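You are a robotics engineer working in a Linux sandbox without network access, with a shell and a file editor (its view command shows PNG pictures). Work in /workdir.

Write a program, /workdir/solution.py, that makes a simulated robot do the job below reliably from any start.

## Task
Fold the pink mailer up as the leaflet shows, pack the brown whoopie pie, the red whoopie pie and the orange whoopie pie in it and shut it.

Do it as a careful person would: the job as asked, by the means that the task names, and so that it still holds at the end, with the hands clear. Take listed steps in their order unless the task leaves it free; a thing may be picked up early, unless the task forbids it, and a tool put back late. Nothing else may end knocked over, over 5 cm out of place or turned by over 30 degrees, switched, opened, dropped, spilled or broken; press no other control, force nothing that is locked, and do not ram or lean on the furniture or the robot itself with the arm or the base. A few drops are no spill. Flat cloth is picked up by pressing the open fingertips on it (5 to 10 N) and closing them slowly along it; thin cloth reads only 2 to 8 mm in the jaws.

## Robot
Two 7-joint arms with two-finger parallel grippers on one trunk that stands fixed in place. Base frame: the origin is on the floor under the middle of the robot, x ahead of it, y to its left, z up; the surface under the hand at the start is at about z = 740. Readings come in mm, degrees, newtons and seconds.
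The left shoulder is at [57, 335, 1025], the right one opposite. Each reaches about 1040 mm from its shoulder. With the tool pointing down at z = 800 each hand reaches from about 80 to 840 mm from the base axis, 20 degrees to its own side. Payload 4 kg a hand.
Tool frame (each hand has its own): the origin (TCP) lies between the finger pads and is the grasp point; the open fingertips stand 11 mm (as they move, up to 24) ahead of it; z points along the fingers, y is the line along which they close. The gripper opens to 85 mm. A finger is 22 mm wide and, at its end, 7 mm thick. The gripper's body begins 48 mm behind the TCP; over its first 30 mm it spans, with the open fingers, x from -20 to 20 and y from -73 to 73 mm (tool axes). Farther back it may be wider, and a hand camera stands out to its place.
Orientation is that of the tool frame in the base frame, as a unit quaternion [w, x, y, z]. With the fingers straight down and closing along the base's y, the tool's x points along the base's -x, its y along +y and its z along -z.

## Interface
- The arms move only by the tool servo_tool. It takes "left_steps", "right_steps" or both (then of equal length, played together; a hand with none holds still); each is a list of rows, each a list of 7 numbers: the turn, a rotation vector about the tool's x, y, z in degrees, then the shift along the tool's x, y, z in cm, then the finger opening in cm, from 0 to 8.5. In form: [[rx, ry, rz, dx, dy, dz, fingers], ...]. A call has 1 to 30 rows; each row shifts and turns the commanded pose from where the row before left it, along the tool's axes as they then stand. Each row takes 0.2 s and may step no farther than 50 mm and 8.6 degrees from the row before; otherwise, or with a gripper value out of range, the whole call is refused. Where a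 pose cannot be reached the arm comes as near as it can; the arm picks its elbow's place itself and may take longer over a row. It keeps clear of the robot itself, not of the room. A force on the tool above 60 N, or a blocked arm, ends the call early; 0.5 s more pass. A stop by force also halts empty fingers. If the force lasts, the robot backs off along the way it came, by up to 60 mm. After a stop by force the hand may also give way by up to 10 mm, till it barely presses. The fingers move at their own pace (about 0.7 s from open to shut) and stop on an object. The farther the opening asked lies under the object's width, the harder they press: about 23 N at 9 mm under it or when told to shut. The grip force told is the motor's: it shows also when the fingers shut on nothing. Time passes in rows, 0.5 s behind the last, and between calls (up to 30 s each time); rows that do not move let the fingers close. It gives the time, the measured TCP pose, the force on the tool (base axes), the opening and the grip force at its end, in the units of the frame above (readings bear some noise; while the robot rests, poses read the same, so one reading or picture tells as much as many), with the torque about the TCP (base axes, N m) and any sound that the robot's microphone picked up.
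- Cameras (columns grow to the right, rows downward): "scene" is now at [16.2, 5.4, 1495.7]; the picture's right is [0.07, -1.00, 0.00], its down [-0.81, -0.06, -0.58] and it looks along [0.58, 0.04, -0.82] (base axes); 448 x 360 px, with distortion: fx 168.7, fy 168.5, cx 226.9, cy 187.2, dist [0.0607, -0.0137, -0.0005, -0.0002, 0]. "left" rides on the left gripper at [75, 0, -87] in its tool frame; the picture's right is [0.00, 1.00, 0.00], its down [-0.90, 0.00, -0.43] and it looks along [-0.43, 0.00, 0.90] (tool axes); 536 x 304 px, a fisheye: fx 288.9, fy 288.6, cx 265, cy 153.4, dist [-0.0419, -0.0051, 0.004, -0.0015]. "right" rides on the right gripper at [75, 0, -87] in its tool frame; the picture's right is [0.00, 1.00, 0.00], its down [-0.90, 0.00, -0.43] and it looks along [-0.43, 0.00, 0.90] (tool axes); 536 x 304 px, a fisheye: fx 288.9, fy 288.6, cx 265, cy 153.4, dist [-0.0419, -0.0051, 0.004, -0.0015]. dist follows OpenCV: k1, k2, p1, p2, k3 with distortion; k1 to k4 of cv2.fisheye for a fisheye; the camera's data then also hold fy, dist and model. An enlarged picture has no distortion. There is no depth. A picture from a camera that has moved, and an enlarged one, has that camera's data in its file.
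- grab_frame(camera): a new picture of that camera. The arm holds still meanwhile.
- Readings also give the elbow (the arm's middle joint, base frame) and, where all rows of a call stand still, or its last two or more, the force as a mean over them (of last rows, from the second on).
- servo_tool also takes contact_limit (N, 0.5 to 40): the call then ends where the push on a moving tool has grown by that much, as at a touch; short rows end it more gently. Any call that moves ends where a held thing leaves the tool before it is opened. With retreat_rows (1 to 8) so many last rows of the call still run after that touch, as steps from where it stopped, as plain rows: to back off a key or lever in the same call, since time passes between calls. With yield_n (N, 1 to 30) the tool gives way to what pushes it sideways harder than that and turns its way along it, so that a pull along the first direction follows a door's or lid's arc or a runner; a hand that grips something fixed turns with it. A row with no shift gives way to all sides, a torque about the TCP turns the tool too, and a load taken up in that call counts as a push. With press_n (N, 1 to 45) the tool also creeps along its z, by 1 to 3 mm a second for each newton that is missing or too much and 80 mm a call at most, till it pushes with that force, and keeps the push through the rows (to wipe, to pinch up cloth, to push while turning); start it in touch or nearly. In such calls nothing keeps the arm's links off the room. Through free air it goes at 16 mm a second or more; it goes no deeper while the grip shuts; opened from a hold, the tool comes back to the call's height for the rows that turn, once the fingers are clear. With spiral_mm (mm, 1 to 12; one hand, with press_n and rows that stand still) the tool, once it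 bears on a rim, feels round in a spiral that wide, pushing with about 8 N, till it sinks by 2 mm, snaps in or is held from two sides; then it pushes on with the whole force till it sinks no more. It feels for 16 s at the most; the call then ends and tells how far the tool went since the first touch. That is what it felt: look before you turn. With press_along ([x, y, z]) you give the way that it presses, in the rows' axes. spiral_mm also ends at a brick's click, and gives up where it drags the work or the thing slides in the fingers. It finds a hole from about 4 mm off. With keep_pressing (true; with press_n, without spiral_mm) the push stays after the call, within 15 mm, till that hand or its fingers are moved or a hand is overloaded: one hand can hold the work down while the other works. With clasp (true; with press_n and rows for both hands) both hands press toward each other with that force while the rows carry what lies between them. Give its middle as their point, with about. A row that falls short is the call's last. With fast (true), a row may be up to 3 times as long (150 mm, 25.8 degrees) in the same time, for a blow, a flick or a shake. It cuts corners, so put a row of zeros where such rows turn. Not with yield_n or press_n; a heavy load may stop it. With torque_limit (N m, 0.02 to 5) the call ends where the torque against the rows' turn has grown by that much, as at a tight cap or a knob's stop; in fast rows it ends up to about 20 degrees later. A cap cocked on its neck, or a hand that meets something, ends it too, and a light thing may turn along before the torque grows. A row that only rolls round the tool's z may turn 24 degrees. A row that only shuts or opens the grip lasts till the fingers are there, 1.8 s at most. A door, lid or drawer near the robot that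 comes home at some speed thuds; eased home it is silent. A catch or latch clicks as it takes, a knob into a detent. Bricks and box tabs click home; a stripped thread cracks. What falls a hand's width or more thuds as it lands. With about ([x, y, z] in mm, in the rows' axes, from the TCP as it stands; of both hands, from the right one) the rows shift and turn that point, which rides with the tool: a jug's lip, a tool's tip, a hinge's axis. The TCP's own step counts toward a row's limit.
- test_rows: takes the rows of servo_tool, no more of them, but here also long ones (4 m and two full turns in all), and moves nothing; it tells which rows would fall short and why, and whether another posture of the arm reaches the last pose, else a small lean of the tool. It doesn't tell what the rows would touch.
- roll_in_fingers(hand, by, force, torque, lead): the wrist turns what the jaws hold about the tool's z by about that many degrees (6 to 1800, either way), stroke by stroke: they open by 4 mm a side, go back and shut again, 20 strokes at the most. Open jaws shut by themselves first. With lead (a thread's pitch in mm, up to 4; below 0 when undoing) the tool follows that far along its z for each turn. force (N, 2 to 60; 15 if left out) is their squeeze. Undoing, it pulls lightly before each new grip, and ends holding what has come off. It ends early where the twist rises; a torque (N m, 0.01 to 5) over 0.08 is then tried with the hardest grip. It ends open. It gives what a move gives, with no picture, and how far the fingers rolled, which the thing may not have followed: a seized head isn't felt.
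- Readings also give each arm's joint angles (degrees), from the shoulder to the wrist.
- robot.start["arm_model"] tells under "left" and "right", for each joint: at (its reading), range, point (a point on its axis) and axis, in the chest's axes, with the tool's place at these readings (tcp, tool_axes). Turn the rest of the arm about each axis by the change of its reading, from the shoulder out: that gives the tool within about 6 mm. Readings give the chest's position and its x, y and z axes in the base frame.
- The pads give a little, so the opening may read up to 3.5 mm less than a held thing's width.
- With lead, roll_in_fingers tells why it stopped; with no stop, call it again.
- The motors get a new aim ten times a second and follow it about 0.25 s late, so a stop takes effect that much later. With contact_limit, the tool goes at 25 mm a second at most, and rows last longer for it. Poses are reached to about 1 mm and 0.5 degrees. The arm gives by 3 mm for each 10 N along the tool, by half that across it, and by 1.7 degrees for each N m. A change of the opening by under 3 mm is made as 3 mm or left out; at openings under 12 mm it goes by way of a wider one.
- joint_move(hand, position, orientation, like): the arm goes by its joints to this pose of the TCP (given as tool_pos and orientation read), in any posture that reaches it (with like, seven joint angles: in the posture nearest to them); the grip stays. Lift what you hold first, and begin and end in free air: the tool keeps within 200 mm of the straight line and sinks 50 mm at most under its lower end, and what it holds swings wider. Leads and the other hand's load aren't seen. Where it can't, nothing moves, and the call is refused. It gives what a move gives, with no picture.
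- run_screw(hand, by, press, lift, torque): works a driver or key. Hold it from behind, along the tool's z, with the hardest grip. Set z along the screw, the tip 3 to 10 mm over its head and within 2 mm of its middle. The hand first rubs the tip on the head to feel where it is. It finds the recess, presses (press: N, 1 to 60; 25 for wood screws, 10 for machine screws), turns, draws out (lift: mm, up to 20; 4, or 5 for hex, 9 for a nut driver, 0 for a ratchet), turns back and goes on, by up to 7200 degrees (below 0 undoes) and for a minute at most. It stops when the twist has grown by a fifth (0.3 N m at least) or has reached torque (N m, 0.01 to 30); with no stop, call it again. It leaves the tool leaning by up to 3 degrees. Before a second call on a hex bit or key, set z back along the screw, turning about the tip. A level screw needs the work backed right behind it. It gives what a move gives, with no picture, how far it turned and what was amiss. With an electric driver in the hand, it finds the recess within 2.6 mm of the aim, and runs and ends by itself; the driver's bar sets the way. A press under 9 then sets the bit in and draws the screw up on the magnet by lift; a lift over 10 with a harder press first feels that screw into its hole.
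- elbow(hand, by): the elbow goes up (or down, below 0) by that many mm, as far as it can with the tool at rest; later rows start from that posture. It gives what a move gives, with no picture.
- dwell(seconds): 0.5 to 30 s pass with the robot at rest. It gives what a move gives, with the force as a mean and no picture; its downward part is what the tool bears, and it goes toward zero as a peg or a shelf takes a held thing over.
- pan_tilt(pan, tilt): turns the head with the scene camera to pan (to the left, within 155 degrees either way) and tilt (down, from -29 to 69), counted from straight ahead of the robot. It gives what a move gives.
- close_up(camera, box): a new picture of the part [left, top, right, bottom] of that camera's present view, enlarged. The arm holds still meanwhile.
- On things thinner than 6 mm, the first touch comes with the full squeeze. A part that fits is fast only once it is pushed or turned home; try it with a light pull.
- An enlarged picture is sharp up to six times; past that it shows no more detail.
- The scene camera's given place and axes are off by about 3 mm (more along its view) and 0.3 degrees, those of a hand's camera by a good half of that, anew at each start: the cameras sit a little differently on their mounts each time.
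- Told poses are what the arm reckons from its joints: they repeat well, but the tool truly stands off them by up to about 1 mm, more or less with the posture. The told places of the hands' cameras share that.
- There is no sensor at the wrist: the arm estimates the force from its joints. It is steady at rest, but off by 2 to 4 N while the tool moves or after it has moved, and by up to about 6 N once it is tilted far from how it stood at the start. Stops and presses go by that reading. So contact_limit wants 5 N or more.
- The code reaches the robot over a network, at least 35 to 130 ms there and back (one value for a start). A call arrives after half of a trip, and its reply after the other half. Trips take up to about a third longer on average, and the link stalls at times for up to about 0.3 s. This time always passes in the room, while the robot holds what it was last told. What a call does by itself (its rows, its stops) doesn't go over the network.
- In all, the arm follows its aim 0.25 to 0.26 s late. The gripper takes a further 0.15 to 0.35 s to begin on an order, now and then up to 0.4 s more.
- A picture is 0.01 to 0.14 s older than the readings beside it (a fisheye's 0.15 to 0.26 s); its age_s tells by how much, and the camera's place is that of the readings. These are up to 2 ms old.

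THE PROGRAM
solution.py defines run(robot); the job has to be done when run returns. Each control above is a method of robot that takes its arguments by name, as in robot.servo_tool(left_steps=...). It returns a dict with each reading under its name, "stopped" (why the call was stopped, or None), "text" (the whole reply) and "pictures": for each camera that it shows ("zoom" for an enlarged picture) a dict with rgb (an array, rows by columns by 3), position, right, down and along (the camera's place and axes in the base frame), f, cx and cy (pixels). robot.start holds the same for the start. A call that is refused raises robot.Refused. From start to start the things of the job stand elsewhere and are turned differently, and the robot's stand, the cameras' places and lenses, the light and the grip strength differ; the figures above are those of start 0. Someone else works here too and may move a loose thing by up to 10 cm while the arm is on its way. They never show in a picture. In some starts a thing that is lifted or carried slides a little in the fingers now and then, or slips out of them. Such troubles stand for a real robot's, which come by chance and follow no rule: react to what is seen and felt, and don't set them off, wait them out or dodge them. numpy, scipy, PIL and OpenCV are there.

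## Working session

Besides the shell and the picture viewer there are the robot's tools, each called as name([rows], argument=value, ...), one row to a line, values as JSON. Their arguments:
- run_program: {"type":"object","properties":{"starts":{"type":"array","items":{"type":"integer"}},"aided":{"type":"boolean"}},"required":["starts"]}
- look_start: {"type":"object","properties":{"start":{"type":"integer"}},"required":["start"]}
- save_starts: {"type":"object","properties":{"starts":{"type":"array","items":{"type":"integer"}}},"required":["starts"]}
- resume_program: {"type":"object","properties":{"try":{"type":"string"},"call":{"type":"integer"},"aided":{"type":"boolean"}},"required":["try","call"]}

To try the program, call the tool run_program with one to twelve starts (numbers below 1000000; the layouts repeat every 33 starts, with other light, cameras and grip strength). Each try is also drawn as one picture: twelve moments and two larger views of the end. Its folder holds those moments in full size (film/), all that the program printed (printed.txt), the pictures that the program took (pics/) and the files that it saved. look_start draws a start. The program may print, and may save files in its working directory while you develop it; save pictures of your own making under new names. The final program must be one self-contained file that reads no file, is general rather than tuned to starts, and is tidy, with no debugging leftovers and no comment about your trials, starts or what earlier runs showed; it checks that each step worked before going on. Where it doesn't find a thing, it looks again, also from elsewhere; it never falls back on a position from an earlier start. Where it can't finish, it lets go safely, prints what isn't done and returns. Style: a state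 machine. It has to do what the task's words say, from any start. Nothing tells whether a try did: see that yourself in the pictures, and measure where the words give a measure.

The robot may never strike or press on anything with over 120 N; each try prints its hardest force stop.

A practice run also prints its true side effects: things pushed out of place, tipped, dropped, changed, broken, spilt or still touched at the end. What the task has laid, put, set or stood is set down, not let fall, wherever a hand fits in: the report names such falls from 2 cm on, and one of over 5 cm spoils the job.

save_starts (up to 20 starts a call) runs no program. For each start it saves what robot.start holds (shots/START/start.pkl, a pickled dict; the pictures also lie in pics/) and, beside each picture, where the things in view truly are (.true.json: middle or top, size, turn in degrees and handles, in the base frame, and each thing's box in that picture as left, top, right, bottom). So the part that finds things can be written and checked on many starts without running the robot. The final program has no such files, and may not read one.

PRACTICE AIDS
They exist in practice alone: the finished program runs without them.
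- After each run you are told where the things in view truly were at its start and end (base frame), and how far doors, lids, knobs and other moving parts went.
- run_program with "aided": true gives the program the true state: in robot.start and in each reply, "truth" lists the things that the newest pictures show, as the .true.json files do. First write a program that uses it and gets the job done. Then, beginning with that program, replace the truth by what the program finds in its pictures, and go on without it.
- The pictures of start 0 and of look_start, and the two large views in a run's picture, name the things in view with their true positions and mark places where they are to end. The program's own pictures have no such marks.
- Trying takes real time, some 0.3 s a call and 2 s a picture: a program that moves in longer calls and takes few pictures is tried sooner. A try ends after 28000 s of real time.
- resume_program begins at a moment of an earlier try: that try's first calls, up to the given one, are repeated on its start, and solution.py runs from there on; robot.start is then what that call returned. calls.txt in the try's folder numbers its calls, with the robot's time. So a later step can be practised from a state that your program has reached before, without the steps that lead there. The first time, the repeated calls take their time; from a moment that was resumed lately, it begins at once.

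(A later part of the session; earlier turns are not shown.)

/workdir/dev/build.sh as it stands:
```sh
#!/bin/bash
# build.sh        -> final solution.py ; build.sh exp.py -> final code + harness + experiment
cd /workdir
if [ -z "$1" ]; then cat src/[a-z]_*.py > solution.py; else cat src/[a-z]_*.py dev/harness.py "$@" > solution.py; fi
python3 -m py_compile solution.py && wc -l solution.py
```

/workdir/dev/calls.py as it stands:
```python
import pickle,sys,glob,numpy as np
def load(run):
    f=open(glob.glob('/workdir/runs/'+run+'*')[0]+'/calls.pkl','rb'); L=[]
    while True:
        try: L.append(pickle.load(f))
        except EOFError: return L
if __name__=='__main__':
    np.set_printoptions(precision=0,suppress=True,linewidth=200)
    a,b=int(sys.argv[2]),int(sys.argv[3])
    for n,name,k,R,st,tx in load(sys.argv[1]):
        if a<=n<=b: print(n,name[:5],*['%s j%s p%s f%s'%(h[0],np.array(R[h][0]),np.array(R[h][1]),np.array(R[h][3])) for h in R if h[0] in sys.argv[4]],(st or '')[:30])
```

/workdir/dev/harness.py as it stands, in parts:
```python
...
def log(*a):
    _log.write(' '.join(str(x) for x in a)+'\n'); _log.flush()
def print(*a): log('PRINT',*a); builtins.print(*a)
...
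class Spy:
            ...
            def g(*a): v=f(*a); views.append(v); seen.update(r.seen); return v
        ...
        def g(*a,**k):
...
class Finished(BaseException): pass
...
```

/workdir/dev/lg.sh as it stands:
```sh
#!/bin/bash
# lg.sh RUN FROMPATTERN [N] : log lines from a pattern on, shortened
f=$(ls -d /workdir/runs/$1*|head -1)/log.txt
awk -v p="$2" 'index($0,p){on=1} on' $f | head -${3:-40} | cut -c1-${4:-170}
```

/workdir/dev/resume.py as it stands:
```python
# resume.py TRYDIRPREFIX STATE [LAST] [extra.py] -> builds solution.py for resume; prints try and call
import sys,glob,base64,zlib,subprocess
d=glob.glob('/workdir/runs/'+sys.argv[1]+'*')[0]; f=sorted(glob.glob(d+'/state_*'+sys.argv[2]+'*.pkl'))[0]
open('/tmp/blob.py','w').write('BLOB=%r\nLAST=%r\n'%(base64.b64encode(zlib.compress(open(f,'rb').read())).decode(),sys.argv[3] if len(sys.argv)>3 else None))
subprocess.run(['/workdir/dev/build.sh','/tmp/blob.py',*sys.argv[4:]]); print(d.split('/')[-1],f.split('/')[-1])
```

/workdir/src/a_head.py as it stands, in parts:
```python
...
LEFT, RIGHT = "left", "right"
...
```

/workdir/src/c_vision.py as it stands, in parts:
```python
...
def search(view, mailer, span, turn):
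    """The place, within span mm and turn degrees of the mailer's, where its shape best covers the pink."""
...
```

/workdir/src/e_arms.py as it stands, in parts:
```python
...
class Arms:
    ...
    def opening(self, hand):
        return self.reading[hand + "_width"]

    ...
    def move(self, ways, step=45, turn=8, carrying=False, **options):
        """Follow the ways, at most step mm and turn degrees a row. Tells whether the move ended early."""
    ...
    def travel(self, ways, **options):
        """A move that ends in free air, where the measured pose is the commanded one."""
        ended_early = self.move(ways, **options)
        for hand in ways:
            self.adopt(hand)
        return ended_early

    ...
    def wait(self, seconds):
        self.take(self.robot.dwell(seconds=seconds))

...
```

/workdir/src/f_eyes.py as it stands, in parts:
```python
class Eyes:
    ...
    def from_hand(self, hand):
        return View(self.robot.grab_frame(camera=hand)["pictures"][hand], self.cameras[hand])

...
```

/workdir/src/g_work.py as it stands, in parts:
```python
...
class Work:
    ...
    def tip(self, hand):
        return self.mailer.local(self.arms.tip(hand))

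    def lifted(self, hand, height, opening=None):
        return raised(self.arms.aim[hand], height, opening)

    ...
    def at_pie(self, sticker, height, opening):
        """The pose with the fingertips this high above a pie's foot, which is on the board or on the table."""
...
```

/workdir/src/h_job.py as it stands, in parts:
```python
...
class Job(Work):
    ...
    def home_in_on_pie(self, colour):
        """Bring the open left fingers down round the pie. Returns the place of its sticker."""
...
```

run_program(starts=[90,92,93,95,96,97,98], aided=true)

```text
start 90: the program ran to its end; ended at 934 s after 552 calls; force stops 0; side effects: none; picture: runs/074_start90/film.png
truly, at the start (base frame, mm): pink mailer middle [544.0, -195.0, 741.0], turned -117.0 degrees; brown whoopie pie middle [658.0, 238.0, 766.0], turned -170.0 degrees; pink mailer inside top [547.0, -197.0, 743.0], turned -117.0 degrees; red whoopie pie middle [581.0, 203.0, 766.0], turned -156.0 degrees; orange whoopie pie middle [504.0, 169.0, 766.0], turned -142.0 degrees; pink mailer front wall middle [472.0, -159.0, 741.0], turned to 0.0 degrees (shut 90.0, open 0.0); pink mailer right outer wall middle [484.0, -313.0, 741.0], turned to -0.0 degrees (shut 90.0, open 0.0); pink mailer right front ear middle [418.0, -269.0, 741.0], turned to -0.0 degrees (shut 90.0, open 0.0); pink mailer right wall top middle [469.0, -342.0, 741.0], turned to -0.0 degrees (shut 90.0, open 0.0); serving board middle [581.0, 203.0, 745.0], turned -156.0 degrees; pink mailer back wall middle [616.0, -232.0, 741.0], turned to -0.0 degrees (shut 90.0, open 0.0); pink mailer right back ear middle [559.0, -340.0, 741.0], turned to 0.0 degrees (shut 90.0, open 0.0); pink mailer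 right inner wall middle [455.0, -370.0, 741.0], turned to -0.0 degrees (shut 90.0, open 0.0); pink mailer left front ear middle [529.0, -50.0, 741.0], turned to -0.0 degrees (shut 90.0, open 0.0); pink mailer left outer wall middle [604.0, -77.0, 741.0], turned to -0.0 degrees (shut 90.0, open 0.0); pink mailer right lid wing middle [635.0, -369.0, 741.0], turned to 0.0 degrees (shut 90.0, open 0.0)
truly, at the end (base frame, mm): pink mailer middle [505.0, -182.0, 741.0], turned -97.0 degrees; pink mailer inside top [509.0, -182.0, 743.0], turned -97.0 degrees; pink mailer right wall top middle [494.0, -281.0, 799.0], turned to 92.7 degrees (shut 90.0, open 0.0); pink mailer right outer wall middle [493.0, -285.0, 771.0], turned to 89.5 degrees (shut 90.0, open 0.0); pink mailer right lid wing middle [496.0, -273.0, 776.0], turned to 90.8 degrees (shut 90.0, open 0.0); pink mailer right inner wall middle [494.0, -278.0, 771.0], turned to 86.6 degrees (shut 90.0, open 0.0); pink mailer lid middle [506.0, -182.0, 798.0], turned to 91.3 degrees (shut 90.0, open 0.0); pink mailer front wall middle [454.0, -176.0, 770.0], turned to 89.4 degrees (shut 90.0, open 0.0); pink mailer tuck flap middle [457.0, -176.0, 770.0], turned to 88.3 degrees (shut 90.0, open 0.0); pink mailer back wall middle [556.0, -188.0, 771.0], turned to 91.0 degrees (shut 90.0, open 0.0); serving board middle [581.0, 203.0, 745.0], turned -156.0 degrees; berry cream round middle [670.0, 428.0, 750.0], turned 90.0 degrees; vanilla cream round middle [671.0, 512.0, 750.0], turned 90.0 degrees; pink mailer left wall top middle [517.0, -82.0, 800.0], turned to 89.3 degrees (shut 90.0, open 0.0); pink mailer left lid wing middle [517.0, -91.0, 776.0], turned to 90.4 degrees (shut 90.0, open 0.0); pink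 mailer left front ear middle [488.0, -79.0, 769.0], turned to 89.4 degrees (shut 90.0, open 0.0)
truly, parts that move: pink mailer front wall turns from 90 (shut) to 0 (open) degrees: 0 at the start, -2.5 to 158.1 on the way, 89.4 at the end; pink mailer right outer wall turns from 90 (shut) to 0 (open) degrees: -0 at the start, -0 to 90.4 on the way, 89.5 at the end; pink mailer right front ear turns from 90 (shut) to 0 (open) degrees: -0 at the start, -69.1 to 149.4 on the way, 89.4 at the end; pink mailer right wall top turns from 90 (shut) to 0 (open) degrees: -0 at the start, -0 to 99.4 on the way, 92.7 at the end; pink mailer back wall turns from 90 (shut) to 0 (open) degrees: -0 at the start, -0.3 to 159.3 on the way, 91 at the end; pink mailer right back ear turns from 90 (shut) to 0 (open) degrees: 0 at the start, -72.8 to 148.2 on the way, 89.5 at the end; pink mailer right inner wall turns from 90 (shut) to 0 (open) degrees: -0 at the start, -0 to 109.5 on the way, 86.6 at the end; pink mailer left front ear turns from 90 (shut) to 0 (open) degrees: -0 at the start, -69.1 to 148.3 on the way, 89.4 at the end
Could not pack the red pie: the pie is not in the fingers
Could not pack the red pie: the pie is not in the fingers
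Could not pack the orange pie: the pie is not in the fingers
Could not pack the orange pie: the pie is not in the fingers
The mailer is folded up, packed and shut.

start 92: the program ran to its end; ended at 799 s after 458 calls; force stops 0; side effects: none; picture: runs/074_start92/film.png
truly, at the start (base frame, mm): pink mailer middle [581.0, -233.0, 741.0], turned -58.0 degrees; brown whoopie pie middle [611.0, 106.0, 766.0], turned 47.0 degrees; pink mailer inside top [584.0, -231.0, 743.0], turned -58.0 degrees; red whoopie pie middle [652.0, 180.0, 766.0], turned 61.0 degrees; orange whoopie pie middle [693.0, 253.0, 766.0], turned 75.0 degrees; pink mailer front wall middle [513.0, -276.0, 741.0], turned to 0.0 degrees (shut 90.0, open 0.0); pink mailer left front ear middle [449.0, -171.0, 741.0], turned to -0.0 degrees (shut 90.0, open 0.0); pink mailer left outer wall middle [511.0, -121.0, 741.0], turned to -0.0 degrees (shut 90.0, open 0.0); pink mailer left wall top middle [493.0, -93.0, 741.0], turned to -0.0 degrees (shut 90.0, open 0.0); pink mailer left inner wall middle [477.0, -67.0, 741.0], turned to -0.0 degrees (shut 90.0, open 0.0); pink mailer back wall middle [649.0, -190.0, 741.0], turned to -0.0 degrees (shut 90.0, open 0.0); pink mailer left back ear middle [583.0, -87.0, 741.0], turned to 0.0 degrees (shut 90.0, open 0.0); pink mailer right front ear middle [579.0, -379.0, 741.0], turned to -0.0 degrees (shut 90.0, open 0.0); pink mailer right outer wall middle [651.0, -346.0, 741.0], turned to -0.0 degrees (shut 90.0, open 0.0); serving board middle [652.0, 180.0, 745.0], turned 61.0 degrees; pink mailer right back ear middle [713.0, -295.0, 741.0], turned to 0.0 degrees (shut 90.0, open 0.0)
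truly, at the end (base frame, mm): pink mailer middle [499.0, -173.0, 741.0], turned -92.0 degrees; pink mailer inside top [503.0, -173.0, 743.0], turned -92.0 degrees; pink mailer right wall top middle [496.0, -273.0, 799.0], turned to 93.5 degrees (shut 90.0, open 0.0); pink mailer right outer wall middle [496.0, -277.0, 771.0], turned to 89.5 degrees (shut 90.0, open 0.0); pink mailer right lid wing middle [497.0, -264.0, 777.0], turned to 92.6 degrees (shut 90.0, open 0.0); pink mailer right inner wall middle [496.0, -270.0, 771.0], turned to 85.7 degrees (shut 90.0, open 0.0); pink mailer lid middle [499.0, -173.0, 798.0], turned to 90.9 degrees (shut 90.0, open 0.0); pink mailer front wall middle [447.0, -172.0, 770.0], turned to 89.6 degrees (shut 90.0, open 0.0); pink mailer tuck flap middle [450.0, -172.0, 771.0], turned to 88.7 degrees (shut 90.0, open 0.0); pink mailer back wall middle [550.0, -175.0, 771.0], turned to 90.8 degrees (shut 90.0, open 0.0); pink mailer left wall top middle [502.0, -73.0, 800.0], turned to 86.1 degrees (shut 90.0, open 0.0); pink mailer left lid wing middle [503.0, -82.0, 777.0], turned to 92.8 degrees (shut 90.0, open 0.0); pink mailer left front ear middle [473.0, -72.0, 769.0], turned to 89.4 degrees (shut 90.0, open 0.0)
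truly, parts that move: pink mailer front wall turns from 90 (shut) to 0 (open) degrees: 0 at the start, -2.5 to 157.1 on the way, 89.6 at the end; pink mailer left front ear turns from 90 (shut) to 0 (open) degrees: -0 at the start, -65.7 to 148 on the way, 89.4 at the end; pink mailer left outer wall turns from 90 (shut) to 0 (open) degrees: -0 at the start, -0 to 90.4 on the way, 89.5 at the end; pink mailer left wall top turns from 90 (shut) to 0 (open) degrees: -0 at the start, -0 to 97.6 on the way, 86.1 at the end; pink mailer left inner wall turns from 90 (shut) to 0 (open) degrees: -0 at the start, -0 to 108.5 on the way, 93.1 at the end; pink mailer back wall turns from 90 (shut) to 0 (open) degrees: -0 at the start, -0.4 to 158.8 on the way, 90.8 at the end; pink mailer left back ear turns from 90 (shut) to 0 (open) degrees: 0 at the start, -71.3 to 146.9 on the way, 89.4 at the end; pink mailer right front ear turns from 90 (shut) to 0 (open) degrees: -0 at the start, -65.7 to 148.9 on the way, 89.4 at the end
The mailer is folded up, packed and shut.

start 93: the program ran to its end; ended at 817 s after 471 calls; force stops 0; side effects: none; picture: runs/074_start93/film.png
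truly, at the start (base frame, mm): pink mailer middle [616.0, -222.0, 742.0], turned 17.0 degrees; brown whoopie pie middle [711.0, 112.0, 766.0], turned 129.0 degrees; pink mailer inside top [615.0, -218.0, 743.0], turned 17.0 degrees; red whoopie pie middle [644.0, 162.0, 766.0], turned 143.0 degrees; orange whoopie pie middle [577.0, 213.0, 766.0], turned 157.0 degrees; serving board middle [644.0, 162.0, 745.0], turned 143.0 degrees; pink mailer tuck flap middle [548.0, 2.0, 741.0], turned to 0.0 degrees (shut 90.0, open 0.0); pink mailer left outer wall middle [490.0, -261.0, 742.0], turned to 0.0 degrees (shut 90.0, open 0.0); pink mailer left wall top middle [459.0, -271.0, 742.0], turned to -0.0 degrees (shut 90.0, open 0.0); pink mailer left inner wall middle [429.0, -280.0, 742.0], turned to -0.0 degrees (shut 90.0, open 0.0); pink mailer left back ear middle [476.0, -183.0, 742.0], turned to 0.0 degrees (shut 90.0, open 0.0); pink mailer left front ear middle [522.0, -334.0, 742.0], turned to -0.0 degrees (shut 90.0, open 0.0); pink mailer lid middle [570.0, -70.0, 742.0], turned to -0.0 degrees (shut 90.0, open 0.0); pink mailer left lid wing middle [461.0, -103.0, 742.0], turned to -0.0 degrees (shut 90.0, open 0.0); pink mailer back wall middle [593.0, -145.0, 742.0], turned to -0.0 degrees (shut 90.0, open 0.0); pink mailer right lid wing middle [678.0, -36.0, 742.0], turned to -0.0 degrees (shut 90.0, open 0.0)
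truly, at the end (base frame, mm): pink mailer middle [506.0, -173.0, 741.0], turned -91.0 degrees; pink mailer inside top [510.0, -173.0, 743.0], turned -91.0 degrees; pink mailer right wall top middle [504.0, -273.0, 799.0], turned to 94.3 degrees (shut 90.0, open 0.0); pink mailer right outer wall middle [504.0, -276.0, 771.0], turned to 89.5 degrees (shut 90.0, open 0.0); pink mailer right lid wing middle [505.0, -263.0, 776.0], turned to 93.2 degrees (shut 90.0, open 0.0); pink mailer right inner wall middle [504.0, -269.0, 771.0], turned to 84.9 degrees (shut 90.0, open 0.0); pink mailer front wall middle [455.0, -171.0, 770.0], turned to 89.7 degrees (shut 90.0, open 0.0); pink mailer lid middle [507.0, -173.0, 798.0], turned to 91.5 degrees (shut 90.0, open 0.0); pink mailer tuck flap middle [458.0, -171.0, 770.0], turned to 88.0 degrees (shut 90.0, open 0.0); pink mailer back wall middle [557.0, -174.0, 771.0], turned to 90.7 degrees (shut 90.0, open 0.0); berry cream round middle [670.0, 428.0, 750.0], turned 90.0 degrees; vanilla cream round middle [671.0, 512.0, 750.0], turned 90.0 degrees; pink mailer left wall top middle [509.0, -72.0, 800.0], turned to 87.0 degrees (shut 90.0, open 0.0); pink mailer left front ear middle [480.0, -72.0, 769.0], turned to 89.4 degrees (shut 90.0, open 0.0)
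truly, parts that move: pink mailer tuck flap turns from 90 (shut) to 0 (open) degrees: 0 at the start, 0 to 115.3 on the way, 88 at the end; pink mailer left outer wall turns from 90 (shut) to 0 (open) degrees: 0 at the start, 0 to 90.4 on the way, 89.5 at the end; pink mailer left wall top turns from 90 (shut) to 0 (open) degrees: -0 at the start, -0 to 98.9 on the way, 87 at the end; pink mailer left inner wall turns from 90 (shut) to 0 (open) degrees: -0 at the start, -0 to 100.3 on the way, 92.3 at the end; pink mailer left back ear turns from 90 (shut) to 0 (open) degrees: 0 at the start, -72.1 to 147.7 on the way, 89.4 at the end; pink mailer left front ear turns from 90 (shut) to 0 (open) degrees: -0 at the start, -68.6 to 146.9 on the way, 89.4 at the end; pink mailer lid turns from 90 (shut) to 0 (open) degrees: -0 at the start, -46.7 to 91.5 on the way, 91.5 at the end; pink mailer left lid wing turns from 90 (shut) to 0 (open) degrees: -0 at the start, -0 to 156.3 on the way, 92.8 at the end
The mailer is folded up, packed and shut.

start 95: the program ran to its end; ended at 800 s after 457 calls; force stops 0; side effects: none; picture: runs/074_start95/film.png
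truly, at the start (base frame, mm): pink mailer middle [541.0, -234.0, 741.0], turned -107.0 degrees; brown whoopie pie middle [755.0, 84.0, 766.0], turned 158.0 degrees; pink mailer inside top [545.0, -235.0, 743.0], turned -107.0 degrees; red whoopie pie middle [671.0, 96.0, 766.0], turned 172.0 degrees; orange whoopie pie middle [588.0, 108.0, 766.0], turned -174.0 degrees; pink mailer right outer wall middle [502.0, -360.0, 741.0], turned to -0.0 degrees (shut 90.0, open 0.0); pink mailer right wall top middle [492.0, -391.0, 741.0], turned to -0.0 degrees (shut 90.0, open 0.0); pink mailer right front ear middle [429.0, -327.0, 741.0], turned to -0.0 degrees (shut 90.0, open 0.0); pink mailer right inner wall middle [483.0, -421.0, 741.0], turned to -0.0 degrees (shut 90.0, open 0.0); pink mailer right back ear middle [580.0, -374.0, 741.0], turned to 0.0 degrees (shut 90.0, open 0.0); pink mailer front wall middle [464.0, -210.0, 741.0], turned to 0.0 degrees (shut 90.0, open 0.0); pink mailer back wall middle [618.0, -257.0, 741.0], turned to -0.0 degrees (shut 90.0, open 0.0); pink mailer right lid wing middle [660.0, -389.0, 741.0], turned to 0.0 degrees (shut 90.0, open 0.0); pink mailer lid middle [693.0, -281.0, 741.0], turned to -0.0 degrees (shut 90.0, open 0.0); serving board middle [671.0, 96.0, 745.0], turned 172.0 degrees; pink mailer left front ear middle [502.0, -93.0, 741.0], turned to -0.0 degrees (shut 90.0, open 0.0)
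truly, at the end (base frame, mm): pink mailer middle [510.0, -181.0, 741.0], turned -94.0 degrees; pink mailer inside top [514.0, -181.0, 743.0], turned -94.0 degrees; pink mailer right wall top middle [503.0, -281.0, 800.0], turned to 86.4 degrees (shut 90.0, open 0.0); pink mailer right outer wall middle [503.0, -284.0, 771.0], turned to 89.5 degrees (shut 90.0, open 0.0); pink mailer right lid wing middle [505.0, -272.0, 777.0], turned to 92.2 degrees (shut 90.0, open 0.0); pink mailer right inner wall middle [504.0, -277.0, 772.0], turned to 92.8 degrees (shut 90.0, open 0.0); pink mailer lid middle [511.0, -181.0, 798.0], turned to 91.1 degrees (shut 90.0, open 0.0); pink mailer front wall middle [459.0, -177.0, 770.0], turned to 89.5 degrees (shut 90.0, open 0.0); pink mailer tuck flap middle [462.0, -178.0, 770.0], turned to 88.5 degrees (shut 90.0, open 0.0); pink mailer back wall middle [561.0, -185.0, 771.0], turned to 90.9 degrees (shut 90.0, open 0.0); vanilla cream round middle [671.0, 412.0, 750.0], turned 90.0 degrees; berry cream round middle [670.0, 328.0, 750.0], turned 90.0 degrees; pink mailer left wall top middle [517.0, -81.0, 800.0], turned to 86.4 degrees (shut 90.0, open 0.0); pink mailer left lid wing middle [518.0, -91.0, 777.0], turned to 94.7 degrees (shut 90.0, open 0.0); pink mailer left front ear middle [488.0, -79.0, 769.0], turned to 89.4 degrees (shut 90.0, open 0.0)
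truly, parts that move: pink mailer right outer wall turns from 90 (shut) to 0 (open) degrees: -0 at the start, -0 to 90.4 on the way, 89.5 at the end; pink mailer right wall top turns from 90 (shut) to 0 (open) degrees: -0 at the start, -0 to 99.4 on the way, 86.4 at the end; pink mailer right front ear turns from 90 (shut) to 0 (open) degrees: -0 at the start, -64.9 to 148.7 on the way, 89.4 at the end; pink mailer right inner wall turns from 90 (shut) to 0 (open) degrees: -0 at the start, -0 to 109 on the way, 92.8 at the end; pink mailer right back ear turns from 90 (shut) to 0 (open) degrees: 0 at the start, -73.1 to 146.7 on the way, 89.4 at the end; pink mailer front wall turns from 90 (shut) to 0 (open) degrees: 0 at the start, -2.4 to 156.8 on the way, 89.5 at the end; pink mailer back wall turns from 90 (shut) to 0 (open) degrees: -0 at the start, -0.2 to 159.4 on the way, 90.9 at the end; pink mailer right lid wing turns from 90 (shut) to 0 (open) degrees: 0 at the start, 0 to 157.1 on the way, 92.2 at the end
The mailer is folded up, packed and shut.

start 96: the program ran to its end; ended at 807 s after 471 calls; force stops 0; side effects: none; picture: runs/074_start96/film.png
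truly, at the start (base frame, mm): pink mailer middle [625.0, -188.0, 742.0], turned 142.0 degrees; brown whoopie pie middle [581.0, 157.0, 766.0], turned -39.0 degrees; pink mailer inside top [623.0, -191.0, 743.0], turned 142.0 degrees; red whoopie pie middle [657.0, 121.0, 766.0], turned -25.0 degrees; orange whoopie pie middle [733.0, 85.0, 766.0], turned -11.0 degrees; pink mailer right lid wing middle [437.0, -243.0, 742.0], turned to -0.0 degrees (shut 90.0, open 0.0); pink mailer right back ear middle [480.0, -174.0, 742.0], turned to -0.0 degrees (shut 90.0, open 0.0); pink mailer lid middle [526.0, -313.0, 742.0], turned to -0.0 degrees (shut 90.0, open 0.0); pink mailer back wall middle [575.0, -251.0, 742.0], turned to -0.0 degrees (shut 90.0, open 0.0); pink mailer tuck flap middle [480.0, -372.0, 741.0], turned to 0.0 degrees (shut 90.0, open 0.0); pink mailer right outer wall middle [521.0, -106.0, 742.0], turned to 0.0 degrees (shut 90.0, open 0.0); pink mailer right wall top middle [495.0, -86.0, 742.0], turned to -0.0 degrees (shut 90.0, open 0.0); pink mailer right inner wall middle [471.0, -66.0, 742.0], turned to -0.0 degrees (shut 90.0, open 0.0); pink mailer left lid wing middle [615.0, -383.0, 742.0], turned to -0.0 degrees (shut 90.0, open 0.0); pink mailer left back ear middle [672.0, -325.0, 742.0], turned to 0.0 degrees (shut 90.0, open 0.0); serving board middle [657.0, 121.0, 745.0], turned -25.0 degrees
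truly, at the end (base frame, mm): pink mailer middle [501.0, -173.0, 741.0], turned -89.0 degrees; pink mailer inside top [505.0, -173.0, 743.0], turned -89.0 degrees; pink mailer right wall top middle [502.0, -273.0, 799.0], turned to 93.5 degrees (shut 90.0, open 0.0); pink mailer right outer wall middle [502.0, -277.0, 771.0], turned to 89.5 degrees (shut 90.0, open 0.0); pink mailer right lid wing middle [503.0, -264.0, 776.0], turned to 92.9 degrees (shut 90.0, open 0.0); pink mailer right inner wall middle [501.0, -270.0, 771.0], turned to 85.8 degrees (shut 90.0, open 0.0); pink mailer front wall middle [449.0, -174.0, 770.0], turned to 89.5 degrees (shut 90.0, open 0.0); pink mailer lid middle [501.0, -173.0, 797.0], turned to 91.5 degrees (shut 90.0, open 0.0); pink mailer tuck flap middle [452.0, -174.0, 770.0], turned to 88.0 degrees (shut 90.0, open 0.0); pink mailer back wall middle [552.0, -173.0, 771.0], turned to 90.9 degrees (shut 90.0, open 0.0); vanilla cream round middle [671.0, 412.0, 750.0], turned 90.0 degrees; berry cream round middle [670.0, 328.0, 750.0], turned 90.0 degrees; pink mailer left wall top middle [500.0, -73.0, 800.0], turned to 87.3 degrees (shut 90.0, open 0.0); pink mailer left front ear middle [470.0, -73.0, 769.0], turned to 89.4 degrees (shut 90.0, open 0.0)
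truly, parts that move: pink mailer right lid wing turns from 90 (shut) to 0 (open) degrees: -0 at the start, -0 to 156.7 on the way, 92.9 at the end; pink mailer right back ear turns from 90 (shut) to 0 (open) degrees: -0 at the start, -72.6 to 146.1 on the way, 89.5 at the end; pink mailer lid turns from 90 (shut) to 0 (open) degrees: -0 at the start, -47.5 to 91.5 on the way, 91.5 at the end; pink mailer back wall turns from 90 (shut) to 0 (open) degrees: -0 at the start, -0.4 to 159.3 on the way, 90.9 at the end; pink mailer tuck flap turns from 90 (shut) to 0 (open) degrees: 0 at the start, 0 to 116 on the way, 88 at the end; pink mailer right outer wall turns from 90 (shut) to 0 (open) degrees: 0 at the start, 0 to 90.4 on the way, 89.5 at the end; pink mailer right wall top turns from 90 (shut) to 0 (open) degrees: -0 at the start, -0 to 99.3 on the way, 93.5 at the end; pink mailer right inner wall turns from 90 (shut) to 0 (open) degrees: -0 at the start, -0 to 98.3 on the way, 85.8 at the end
The mailer is folded up, packed and shut.

start 97: the program ran to its end; ended at 807 s after 470 calls; force stops 0; side effects: none; picture: runs/074_start97/film.png
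truly, at the start (base frame, mm): pink mailer middle [577.0, -107.0, 742.0], turned 109.0 degrees; brown whoopie pie middle [638.0, 242.0, 766.0], turned 178.0 degrees; pink mailer inside top [573.0, -108.0, 743.0], turned 109.0 degrees; red whoopie pie middle [556.0, 225.0, 766.0], turned -168.0 degrees; orange whoopie pie middle [474.0, 208.0, 766.0], turned -154.0 degrees; serving board middle [556.0, 225.0, 745.0], turned -168.0 degrees; pink mailer back wall middle [500.0, -133.0, 742.0], turned to -0.1 degrees (shut 90.0, open 0.0); pink mailer lid middle [426.0, -159.0, 742.0], turned to -0.0 degrees (shut 90.0, open 0.0); pink mailer right lid wing middle [389.0, -52.0, 742.0], turned to -0.0 degrees (shut 90.0, open 0.0); pink mailer right back ear middle [462.0, -17.0, 742.0], turned to -0.0 degrees (shut 90.0, open 0.0); pink mailer tuck flap middle [355.0, -184.0, 742.0], turned to 0.0 degrees (shut 90.0, open 0.0); pink mailer right outer wall middle [533.0, 18.0, 742.0], turned to -0.0 degrees (shut 90.0, open 0.0); pink mailer right inner wall middle [512.0, 79.0, 742.0], turned to -0.0 degrees (shut 90.0, open 0.0); pink mailer left lid wing middle [463.0, -266.0, 742.0], turned to 0.0 degrees (shut 90.0, open 0.0); pink mailer right wall top middle [523.0, 49.0, 742.0], turned to -0.0 degrees (shut 90.0, open 0.0); pink mailer left back ear middle [542.0, -248.0, 742.0], turned to 0.0 degrees (shut 90.0, open 0.0)
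truly, at the end (base frame, mm): pink mailer middle [505.0, -175.0, 741.0], turned -90.0 degrees; pink mailer inside top [509.0, -175.0, 743.0], turned -90.0 degrees; pink mailer right wall top middle [506.0, -275.0, 800.0], turned to 87.6 degrees (shut 90.0, open 0.0); pink mailer right front ear middle [477.0, -275.0, 769.0], turned to 89.4 degrees (shut 90.0, open 0.0); pink mailer right outer wall middle [506.0, -279.0, 771.0], turned to 89.5 degrees (shut 90.0, open 0.0); pink mailer right lid wing middle [507.0, -266.0, 777.0], turned to 93.9 degrees (shut 90.0, open 0.0); pink mailer right inner wall middle [506.0, -272.0, 772.0], turned to 91.7 degrees (shut 90.0, open 0.0); pink mailer front wall middle [453.0, -175.0, 770.0], turned to 89.5 degrees (shut 90.0, open 0.0); pink mailer tuck flap middle [456.0, -175.0, 770.0], turned to 88.5 degrees (shut 90.0, open 0.0); pink mailer lid middle [506.0, -175.0, 798.0], turned to 91.0 degrees (shut 90.0, open 0.0); serving board middle [556.0, 225.0, 745.0], turned -168.0 degrees; pink mailer back wall middle [556.0, -175.0, 771.0], turned to 90.9 degrees (shut 90.0, open 0.0); berry cream round middle [671.0, 378.0, 750.0], turned 90.0 degrees; vanilla cream round middle [672.0, 462.0, 750.0], turned 90.0 degrees; pink mailer left wall top middle [504.0, -75.0, 800.0], turned to 85.9 degrees (shut 90.0, open 0.0); pink mailer left front ear middle [475.0, -75.0, 769.0], turned to 89.4 degrees (shut 90.0, open 0.0)
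truly, parts that move: pink mailer back wall turns from 90 (shut) to 0 (open) degrees: -0.1 at the start, -0.2 to 159.2 on the way, 90.9 at the end; pink mailer lid turns from 90 (shut) to 0 (open) degrees: -0 at the start, -46.8 to 91 on the way, 91 at the end; pink mailer right lid wing turns from 90 (shut) to 0 (open) degrees: -0 at the start, -0 to 158.3 on the way, 93.9 at the end; pink mailer right back ear turns from 90 (shut) to 0 (open) degrees: -0 at the start, -72.6 to 145.9 on the way, 89.4 at the end; pink mailer tuck flap turns from 90 (shut) to 0 (open) degrees: 0 at the start, 0 to 115 on the way, 88.5 at the end; pink mailer right outer wall turns from 90 (shut) to 0 (open) degrees: -0 at the start, -0 to 90.4 on the way, 89.5 at the end; pink mailer right inner wall turns from 90 (shut) to 0 (open) degrees: -0 at the start, -0 to 108.4 on the way, 91.7 at the end; pink mailer left lid wing turns from 90 (shut) to 0 (open) degrees: 0 at the start, 0 to 156.4 on the way, 92.6 at the end
The mailer is folded up, packed and shut.

start 98: the program ran to its end; ended at 931 s after 553 calls; force stops 0; side effects: none; picture: runs/074_start98/film.png
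truly, at the start (base frame, mm): pink mailer middle [422.0, -79.0, 742.0], turned -89.0 degrees; brown whoopie pie middle [748.0, 186.0, 767.0], turned -156.0 degrees; pink mailer inside top [426.0, -79.0, 743.0], turned -89.0 degrees; red whoopie pie middle [682.0, 135.0, 768.0], turned -142.0 degrees; orange whoopie pie middle [615.0, 84.0, 769.0], turned -128.0 degrees; pink mailer left inner wall middle [417.0, 117.0, 742.0], turned to -0.0 degrees (shut 90.0, open 0.0); pink mailer right outer wall middle [426.0, -212.0, 742.0], turned to 0.0 degrees (shut 90.0, open 0.0); pink mailer right wall top middle [427.0, -244.0, 742.0], turned to 0.0 degrees (shut 90.0, open 0.0); pink mailer right back ear middle [505.0, -200.0, 742.0], turned to -0.0 degrees (shut 90.0, open 0.0); pink mailer right front ear middle [346.0, -204.0, 741.0], turned to 0.0 degrees (shut 90.0, open 0.0); pink mailer left wall top middle [418.0, 85.0, 742.0], turned to -0.0 degrees (shut 90.0, open 0.0); pink mailer right inner wall middle [427.0, -276.0, 742.0], turned to 0.0 degrees (shut 90.0, open 0.0); pink mailer left back ear middle [498.0, 45.0, 742.0], turned to 0.0 degrees (shut 90.0, open 0.0); pink mailer back wall middle [503.0, -77.0, 742.0], turned to -0.0 degrees (shut 90.0, open 0.0); pink mailer front wall middle [342.0, -81.0, 742.0], turned to 0.0 degrees (shut 90.0, open 0.0); pink mailer left outer wall middle [419.0, 53.0, 742.0], turned to -0.0 degrees (shut 90.0, open 0.0)
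truly, at the end (base frame, mm): pink mailer middle [507.0, -205.0, 741.0], turned -94.0 degrees; pink mailer inside top [511.0, -206.0, 743.0], turned -94.0 degrees; pink mailer right wall top middle [499.0, -305.0, 800.0], turned to 89.4 degrees (shut 90.0, open 0.0); pink mailer right front ear middle [470.0, -303.0, 769.0], turned to 89.4 degrees (shut 90.0, open 0.0); pink mailer right outer wall middle [499.0, -309.0, 771.0], turned to 89.5 degrees (shut 90.0, open 0.0); pink mailer right lid wing middle [501.0, -295.0, 776.0], turned to 94.8 degrees (shut 90.0, open 0.0); pink mailer right inner wall middle [499.0, -301.0, 771.0], turned to 89.9 degrees (shut 90.0, open 0.0); pink mailer lid middle [507.0, -205.0, 797.0], turned to 91.5 degrees (shut 90.0, open 0.0); pink mailer front wall middle [455.0, -201.0, 770.0], turned to 89.4 degrees (shut 90.0, open 0.0); pink mailer tuck flap middle [458.0, -202.0, 769.0], turned to 88.0 degrees (shut 90.0, open 0.0); pink mailer back wall middle [557.0, -209.0, 771.0], turned to 91.0 degrees (shut 90.0, open 0.0); pink mailer left wall top middle [514.0, -105.0, 800.0], turned to 84.9 degrees (shut 90.0, open 0.0); berry cream round middle [671.0, 378.0, 750.0], turned 90.0 degrees; vanilla cream round middle [672.0, 462.0, 750.0], turned 90.0 degrees; pink mailer left lid wing middle [515.0, -115.0, 776.0], turned to 94.0 degrees (shut 90.0, open 0.0); pink mailer left front ear middle [485.0, -103.0, 769.0], turned to 89.4 degrees (shut 90.0, open 0.0)
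truly, parts that move: pink mailer left inner wall turns from 90 (shut) to 0 (open) degrees: -0 at the start, -0 to 108.8 on the way, 94.4 at the end; pink mailer right outer wall turns from 90 (shut) to 0 (open) degrees: 0 at the start, 0 to 90.4 on the way, 89.5 at the end; pink mailer right wall top turns from 90 (shut) to 0 (open) degrees: 0 at the start, 0 to 99.3 on the way, 89.4 at the end; pink mailer right back ear turns from 90 (shut) to 0 (open) degrees: -0 at the start, -71.1 to 147.7 on the way, 89.4 at the end; pink mailer right front ear turns from 90 (shut) to 0 (open) degrees: 0 at the start, -66.3 to 148.1 on the way, 89.4 at the end; pink mailer left wall top turns from 90 (shut) to 0 (open) degrees: -0 at the start, -0 to 98.9 on the way, 84.9 at the end; pink mailer right inner wall turns from 90 (shut) to 0 (open) degrees: 0 at the start, 0 to 107.4 on the way, 89.9 at the end; pink mailer left back ear turns from 90 (shut) to 0 (open) degrees: 0 at the start, -71.1 to 145.5 on the way, 89.4 at the end
Could not pack the red pie: the pie is not in the fingers
Could not pack the orange pie: the pie is not in the fingers
Could not tuck the flap in: the crease of the lid panel rests at 47 degrees
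The mailer is folded up, packed and shut.
```

```bash
cd /workdir; cat > dev/t_slip.py <<'E'
import sys,glob,re
sys.path.insert(0,'dev')
from calls import load
import numpy as np
np.set_printoptions(precision=0,suppress=True,linewidth=200)
for run in sorted(sum([glob.glob('runs/%s*'%p) for p in sys.argv[1:]],[])):
    C={c[0]:c for c in load(run[5:])}
    for l in open(run+'/log.txt'):
        if 'home_in_on_pie' in l:
            n=int(l.split()[0])
            s=[]
            for k in range(n+1,n+5):
                c=C[k]; g=re.search(r'left_grip_force: ([\d.]+)',c[5])
                s.append('z%.0f w%.1f g%s%s'%(c[3]['left'][1][2],c[3]['left'][4],g and g.group(1),' S' if c[4] else ''))
            print(run[5:],l.split()[2][:3],n,re.search(r'\[(.*?)\]',l).group(1),'|',' | '.join(s))
E
python3 dev/t_slip.py 073_start73 074_start90 074_start98 074_start92; dev/lg.sh 074_start98 "== lower the lid" 14 150
```

```text
073_start73 bro 324 431.9 134.  783.6 | z777 w48.3 g2.0 S | z789 w47.2 g1.5 | z812 w46.4 g0.1 | z880 w56.5 g0.0
073_start73 bro 350 517.3  15.9 773.9 | z768 w47.7 g2.6 | z779 w47.7 g2.3 | z813 w47.7 g2.2 | z772 w47.7 g2.0
073_start73 red 370 509.8 165.2 784.1 | z778 w47.7 g2.7 | z790 w47.7 g2.3 | z815 w47.7 g3.2 | z775 w47.7 g3.0
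073_start73 ora 390 587.1 197.7 783.8 | z778 w46.4 g0.1 | z782 w49.6 g1.1 S | z790 w48.1 g3.9 | z812 w47.2 g2.3
074_start90 bro 302 656.9 238.3 784.7 | z778 w47.6 g2.9 | z788 w47.6 g1.6 | z815 w47.6 g1.9 | z774 w47.6 g2.3
074_start90 red 322 580.1 203.7 785.3 | z777 w49.6 g4.7 S | z790 w48.3 g3.3 S | z829 w47.6 g0.5 S | z828 w46.2 g0.0
074_start90 red 347 580.8 202.6 785.2 | z778 w50.3 g3.7 S | z790 w56.4 g0.1 S | z854 w66.0 g0.0 | z854 w66.0 g0.0
074_start90 red 371 580.5 201.5 784.7 | z777 w47.6 g1.7 | z789 w47.3 g1.5 | z815 w47.3 g1.5 | z774 w47.3 g2.7
074_start90 ora 391 503.3 170.  785.2 | z778 w50.0 g1.7 S | z790 w46.9 g13.5 | z813 w45.6 g0.0 S | z880 w55.8 g0.1
074_start90 ora 416 503.8 170.9 785.4 | z777 w50.0 g1.3 S | z789 w56.4 g0.1 | z853 w66.6 g0.0 | z853 w66.6 g0.2
074_start90 ora 440 504.1 170.4 785.1 | z778 w47.6 g1.9 | z789 w47.6 g2.3 | z814 w47.6 g2.2 | z772 w47.6 g2.4
074_start92 bro 306 608.7 107.1 784.3 | z777 w48.0 g1.9 | z790 w47.2 g2.7 S | z813 w47.2 g3.0 | z775 w47.6 g3.8
074_start92 red 326 649.5 179.2 785.2 | z778 w47.6 g3.0 | z789 w47.6 g2.2 | z813 w47.6 g2.1 | z772 w47.6 g2.2
074_start92 ora 346 690.4 252.4 785.3 | z777 w47.6 g2.5 | z788 w47.2 g1.5 S | z814 w47.2 g1.6 | z774 w47.2 g2.9
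074_start98 bro 323 746.6 184.9 784.2 | z777 w47.5 g1.2 S | z789 w47.5 g2.1 | z813 w47.5 g2.2 | z772 w47.5 g2.4
074_start98 red 343 681.1 133.2 783.9 | z777 w48.1 g2.2 S | z790 w46.1 g8.5 | z824 w46.8 g0.0 S | z891 w56.9 g0.1
074_start98 red 368 682.7 133.4 784.7 | z778 w47.2 g2.1 | z789 w47.2 g1.9 | z812 w47.2 g1.7 | z772 w47.2 g1.8
074_start98 ora 388 614.9  80.1 784.4 | z777 w48.1 g2.0 S | z790 w48.1 g2.7 | z828 w46.8 g0.1 S | z895 w56.9 g0.1
074_start98 ora 413 616.3  81.1 784.3 | z778 w46.1 g4.4 | z789 w45.5 g4.3 | z812 w46.1 g4.2 | z771 w46.1 g3.8
478 t793 == lower the lid
   486 t809 look 504 -204 -91.4 mv 4 err 0.9 -0.1 0.3 lid -23/-21 Li 90/94 Rt 81/90
   498 t836 look 504 -206 -94.0 mv 8 err 0.6 -1.4 -0.0 lid 47/48 flap 71/68 Li 90/94 Rt 81/90
498 t836 == tuck the flap in
   506 t847 look 504 -206 -94.0 mv 1 err 0.5 -0.5 -0.0 lid 47/48 flap 70/68 Li 90/94 Rt 81/90
   515 t864 look 507 -206 -94.2 mv 3 err 1.6 -0.9 0.3 lid 47/48 flap 74/68 Li 90/94 Rt 81/90
PRINT Could not tuck the flap in: the crease of the lid panel rests at 47 degrees
   523 t881 withdraw []  
523 t881 == tuck the flap in
   526 t881 look 506 -205 -94.2 mv 1 err 1.3 -0.1 0.3 lid 48/48 flap 68/68 Rt 81/90
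   534 t889 look 507 -206 -94.2 mv 1 err 1.5 -1.3 0.3 lid 47/48 flap 70/68 Li 90/94 Rt 81/90
   543 t906 look 508 -205 -94.3 mv 3 err 1.4 0.2 0.2 lid 70/71 flap 111/103 Rt 81/90
543 t906 == press the lid shut
   551 t927 look 508 -205 -94.3 mv 1 err 0.6 -0.4 0.2 lid 89/? flap 89/? Li 90/94 Rt 81/89
```

```bash
cd /workdir && cat > dev/x4.py <<'E'
def HOOK(name,J,r):
    A=J.arms
    def show(tag,n=1,pic=False):
        s=[]
        for k in range(n):
            if k: A.wait(0.5)
            s.append('%.1f/%.1f'%(A.opening(LEFT),A.reading['left_grip_force']))
        x=''
        if pic:
            v=J.eyes.from_hand(LEFT); t=r.T.get('red whoopie pie'); x=t and (np.array(t['centre'])-A.tip(LEFT),{k:v for k,v in t.items() if k in('tilt','yaw')})
        log(tag,r.n,'t%.1f'%r.t,' '.join(s),x)
    st=J.home_in_on_pie('red')
    A.move({LEFT: [J.at_pie(st, 6, 46.5)] * 6}); show('closed',8,True)
    A.move({LEFT: [J.lifted(LEFT, 12)]}, step=6); show('lift',8,True)
    A.move({LEFT: [J.lifted(LEFT, 12)]}, step=6); show('lift',8,True)
    A.move({LEFT: [J.at_pie(st, 6.5, 46.5)]}, step=6); show('down',2,True)
    for w in (43,39,30): A.move({LEFT: [J.at_pie(st, 6.5, w)]*5}); show('squeeze %d'%w,2)
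    A.move({LEFT: [J.at_pie(st, 6.5, 70)]*5}); A.travel({LEFT:[J.lifted(LEFT,60)]}); show('up',1,True)
    raise Finished()
E
python3 dev/resume.py 074_start90 pack_the_red none dev/x4.py
```

```text
1959 solution.py
074_start90 state_316_pack_the_red_pie.pkl
```

resume_program(try="074_start90", call=316, aided=true)

```text
start 90: the program ran to its end; ended at 595 s after 45 calls; force stops 0; side effects: pie velvet broken; picture: runs/075_start90/film.png
truly, at the start (base frame, mm): pink mailer middle [544.0, -195.0, 741.0], turned -117.0 degrees; brown whoopie pie middle [658.0, 238.0, 766.0], turned -170.0 degrees; pink mailer inside top [547.0, -197.0, 743.0], turned -117.0 degrees; red whoopie pie middle [581.0, 203.0, 766.0], turned -156.0 degrees; orange whoopie pie middle [504.0, 169.0, 766.0], turned -142.0 degrees; pink mailer front wall middle [472.0, -159.0, 741.0], turned to 0.0 degrees (shut 90.0, open 0.0); pink mailer right outer wall middle [484.0, -313.0, 741.0], turned to -0.0 degrees (shut 90.0, open 0.0); pink mailer right front ear middle [418.0, -269.0, 741.0], turned to -0.0 degrees (shut 90.0, open 0.0); pink mailer right wall top middle [469.0, -342.0, 741.0], turned to -0.0 degrees (shut 90.0, open 0.0); serving board middle [581.0, 203.0, 745.0], turned -156.0 degrees; pink mailer back wall middle [616.0, -232.0, 741.0], turned to -0.0 degrees (shut 90.0, open 0.0); pink mailer right back ear middle [559.0, -340.0, 741.0], turned to 0.0 degrees (shut 90.0, open 0.0); pink mailer right inner wall middle [455.0, -370.0, 741.0], turned to -0.0 degrees (shut 90.0, open 0.0); pink mailer left front ear middle [529.0, -50.0, 741.0], turned to -0.0 degrees (shut 90.0, open 0.0); pink mailer left outer wall middle [604.0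, -77.0, 741.0], turned to -0.0 degrees (shut 90.0, open 0.0); pink mailer right lid wing middle [635.0, -369.0, 741.0], turned to 0.0 degrees (shut 90.0, open 0.0)
truly, at the end (base frame, mm): pink mailer middle [508.0, -179.0, 741.0], turned -92.0 degrees; brown whoopie pie middle [529.0, -123.0, 759.0], turned -170.0 degrees; pink mailer inside top [512.0, -179.0, 743.0], turned -92.0 degrees; red whoopie pie middle [583.0, 203.0, 766.0], turned -156.0 degrees; orange whoopie pie middle [504.0, 169.0, 766.0], turned -142.0 degrees; serving board middle [581.0, 203.0, 745.0], turned -156.0 degrees; berry cream round middle [670.0, 428.0, 750.0], turned 90.0 degrees; pink mailer left lid wing middle [583.0, -68.0, 846.0], turned to 1.1 degrees (shut 90.0, open 0.0); pink mailer left wall top middle [512.0, -79.0, 800.0], turned to 89.5 degrees (shut 90.0, open 0.0); pink mailer left back ear middle [541.0, -80.0, 769.0], turned to 89.4 degrees (shut 90.0, open 0.0); pink mailer left outer wall middle [512.0, -75.0, 771.0], turned to 89.5 degrees (shut 90.0, open 0.0); vanilla cream round middle [754.0, 428.0, 750.0], turned 90.0 degrees; pink mailer left inner wall middle [511.0, -82.0, 771.0], turned to 89.8 degrees (shut 90.0, open 0.0); pink mailer right wall top middle [504.0, -279.0, 799.0], turned to 93.0 degrees (shut 90.0, open 0.0); pink mailer right lid wing middle [575.0, -294.0, 846.0], turned to 0.9 degrees (shut 90.0, open 0.0); pink mailer right outer wall middle [504.0, -282.0, 771.0], turned to 89.5 degrees (shut 90.0, open 0.0)
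truly, parts that move: pink mailer front wall turns from 90 (shut) to 0 (open) degrees: 0 at the start, -2.5 to 158.1 on the way, 89.3 at the end; pink mailer right outer wall turns from 90 (shut) to 0 (open) degrees: -0 at the start, -0 to 90.4 on the way, 89.5 at the end; pink mailer right front ear turns from 90 (shut) to 0 (open) degrees: -0 at the start, -69.1 to 149.4 on the way, 89.4 at the end; pink mailer right wall top turns from 90 (shut) to 0 (open) degrees: -0 at the start, -0 to 99.4 on the way, 93 at the end; pink mailer back wall turns from 90 (shut) to 0 (open) degrees: -0 at the start, -0.3 to 159.3 on the way, 89.2 at the end; pink mailer right back ear turns from 90 (shut) to 0 (open) degrees: 0 at the start, -72.8 to 148.2 on the way, 89.4 at the end; pink mailer right inner wall turns from 90 (shut) to 0 (open) degrees: -0 at the start, -0 to 109.5 on the way, 86.2 at the end; pink mailer left front ear turns from 90 (shut) to 0 (open) degrees: -0 at the start, -69.1 to 148.3 on the way, 89.4 at the end
```

```bash
cd /workdir && cat $(ls -d runs/07*|tail -1)/log.txt | cut -c1-220
```

```text
316 t547 == pack the red pie
   322 home_in_on_pie red [580.1 204.3 784.7] err [-0.9  1.3 -0.8]
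   call 323 servo_tool ['stopped in row 6 (left hand): the held thing left the tool; the commanded pose is now the measured one']
closed 331 t563.2 49.6/10.1 51.3/1.6 47.3/1.3 46.9/7.6 47.6/3.1 47.6/3.2 47.6/2.8 47.6/2.8 (array([ 1.2, -0.9,  9.6]), {'yaw': -156.0, 'tilt': 0})
lift 340 t571.8 47.3/2.6 47.3/2.6 47.3/2.7 47.3/2.6 47.3/3.0 47.3/3.6 47.3/3.4 47.3/3.0 (array([ 2.3, -0.8, 10.4]), {'yaw': -156.0, 'tilt': 0})
lift 349 t580.2 47.3/2.6 47.3/3.3 47.3/3.1 47.3/2.8 47.3/3.0 47.3/2.9 47.3/3.0 47.3/2.5 (array([ 2. , -0.4,  9.6]), {'yaw': -156.0, 'tilt': 0})
down 352 t582.7 47.3/2.6 47.3/2.6 (array([ 1.6, -1.1, 10. ]), {'yaw': -156.0, 'tilt': 0})
squeeze 43 354 t585.5 44.9/5.5 44.9/5.4 
squeeze 39 356 t588.9 42.2/7.9 42.2/8.2 
squeeze 30 358 t592.3 35.7/15.4 35.7/13.6 
up 361 t594.9 70.7/0.2 (array([  3. ,  -1.1, -51. ]), {'yaw': -156.0, 'tilt': 0})
```

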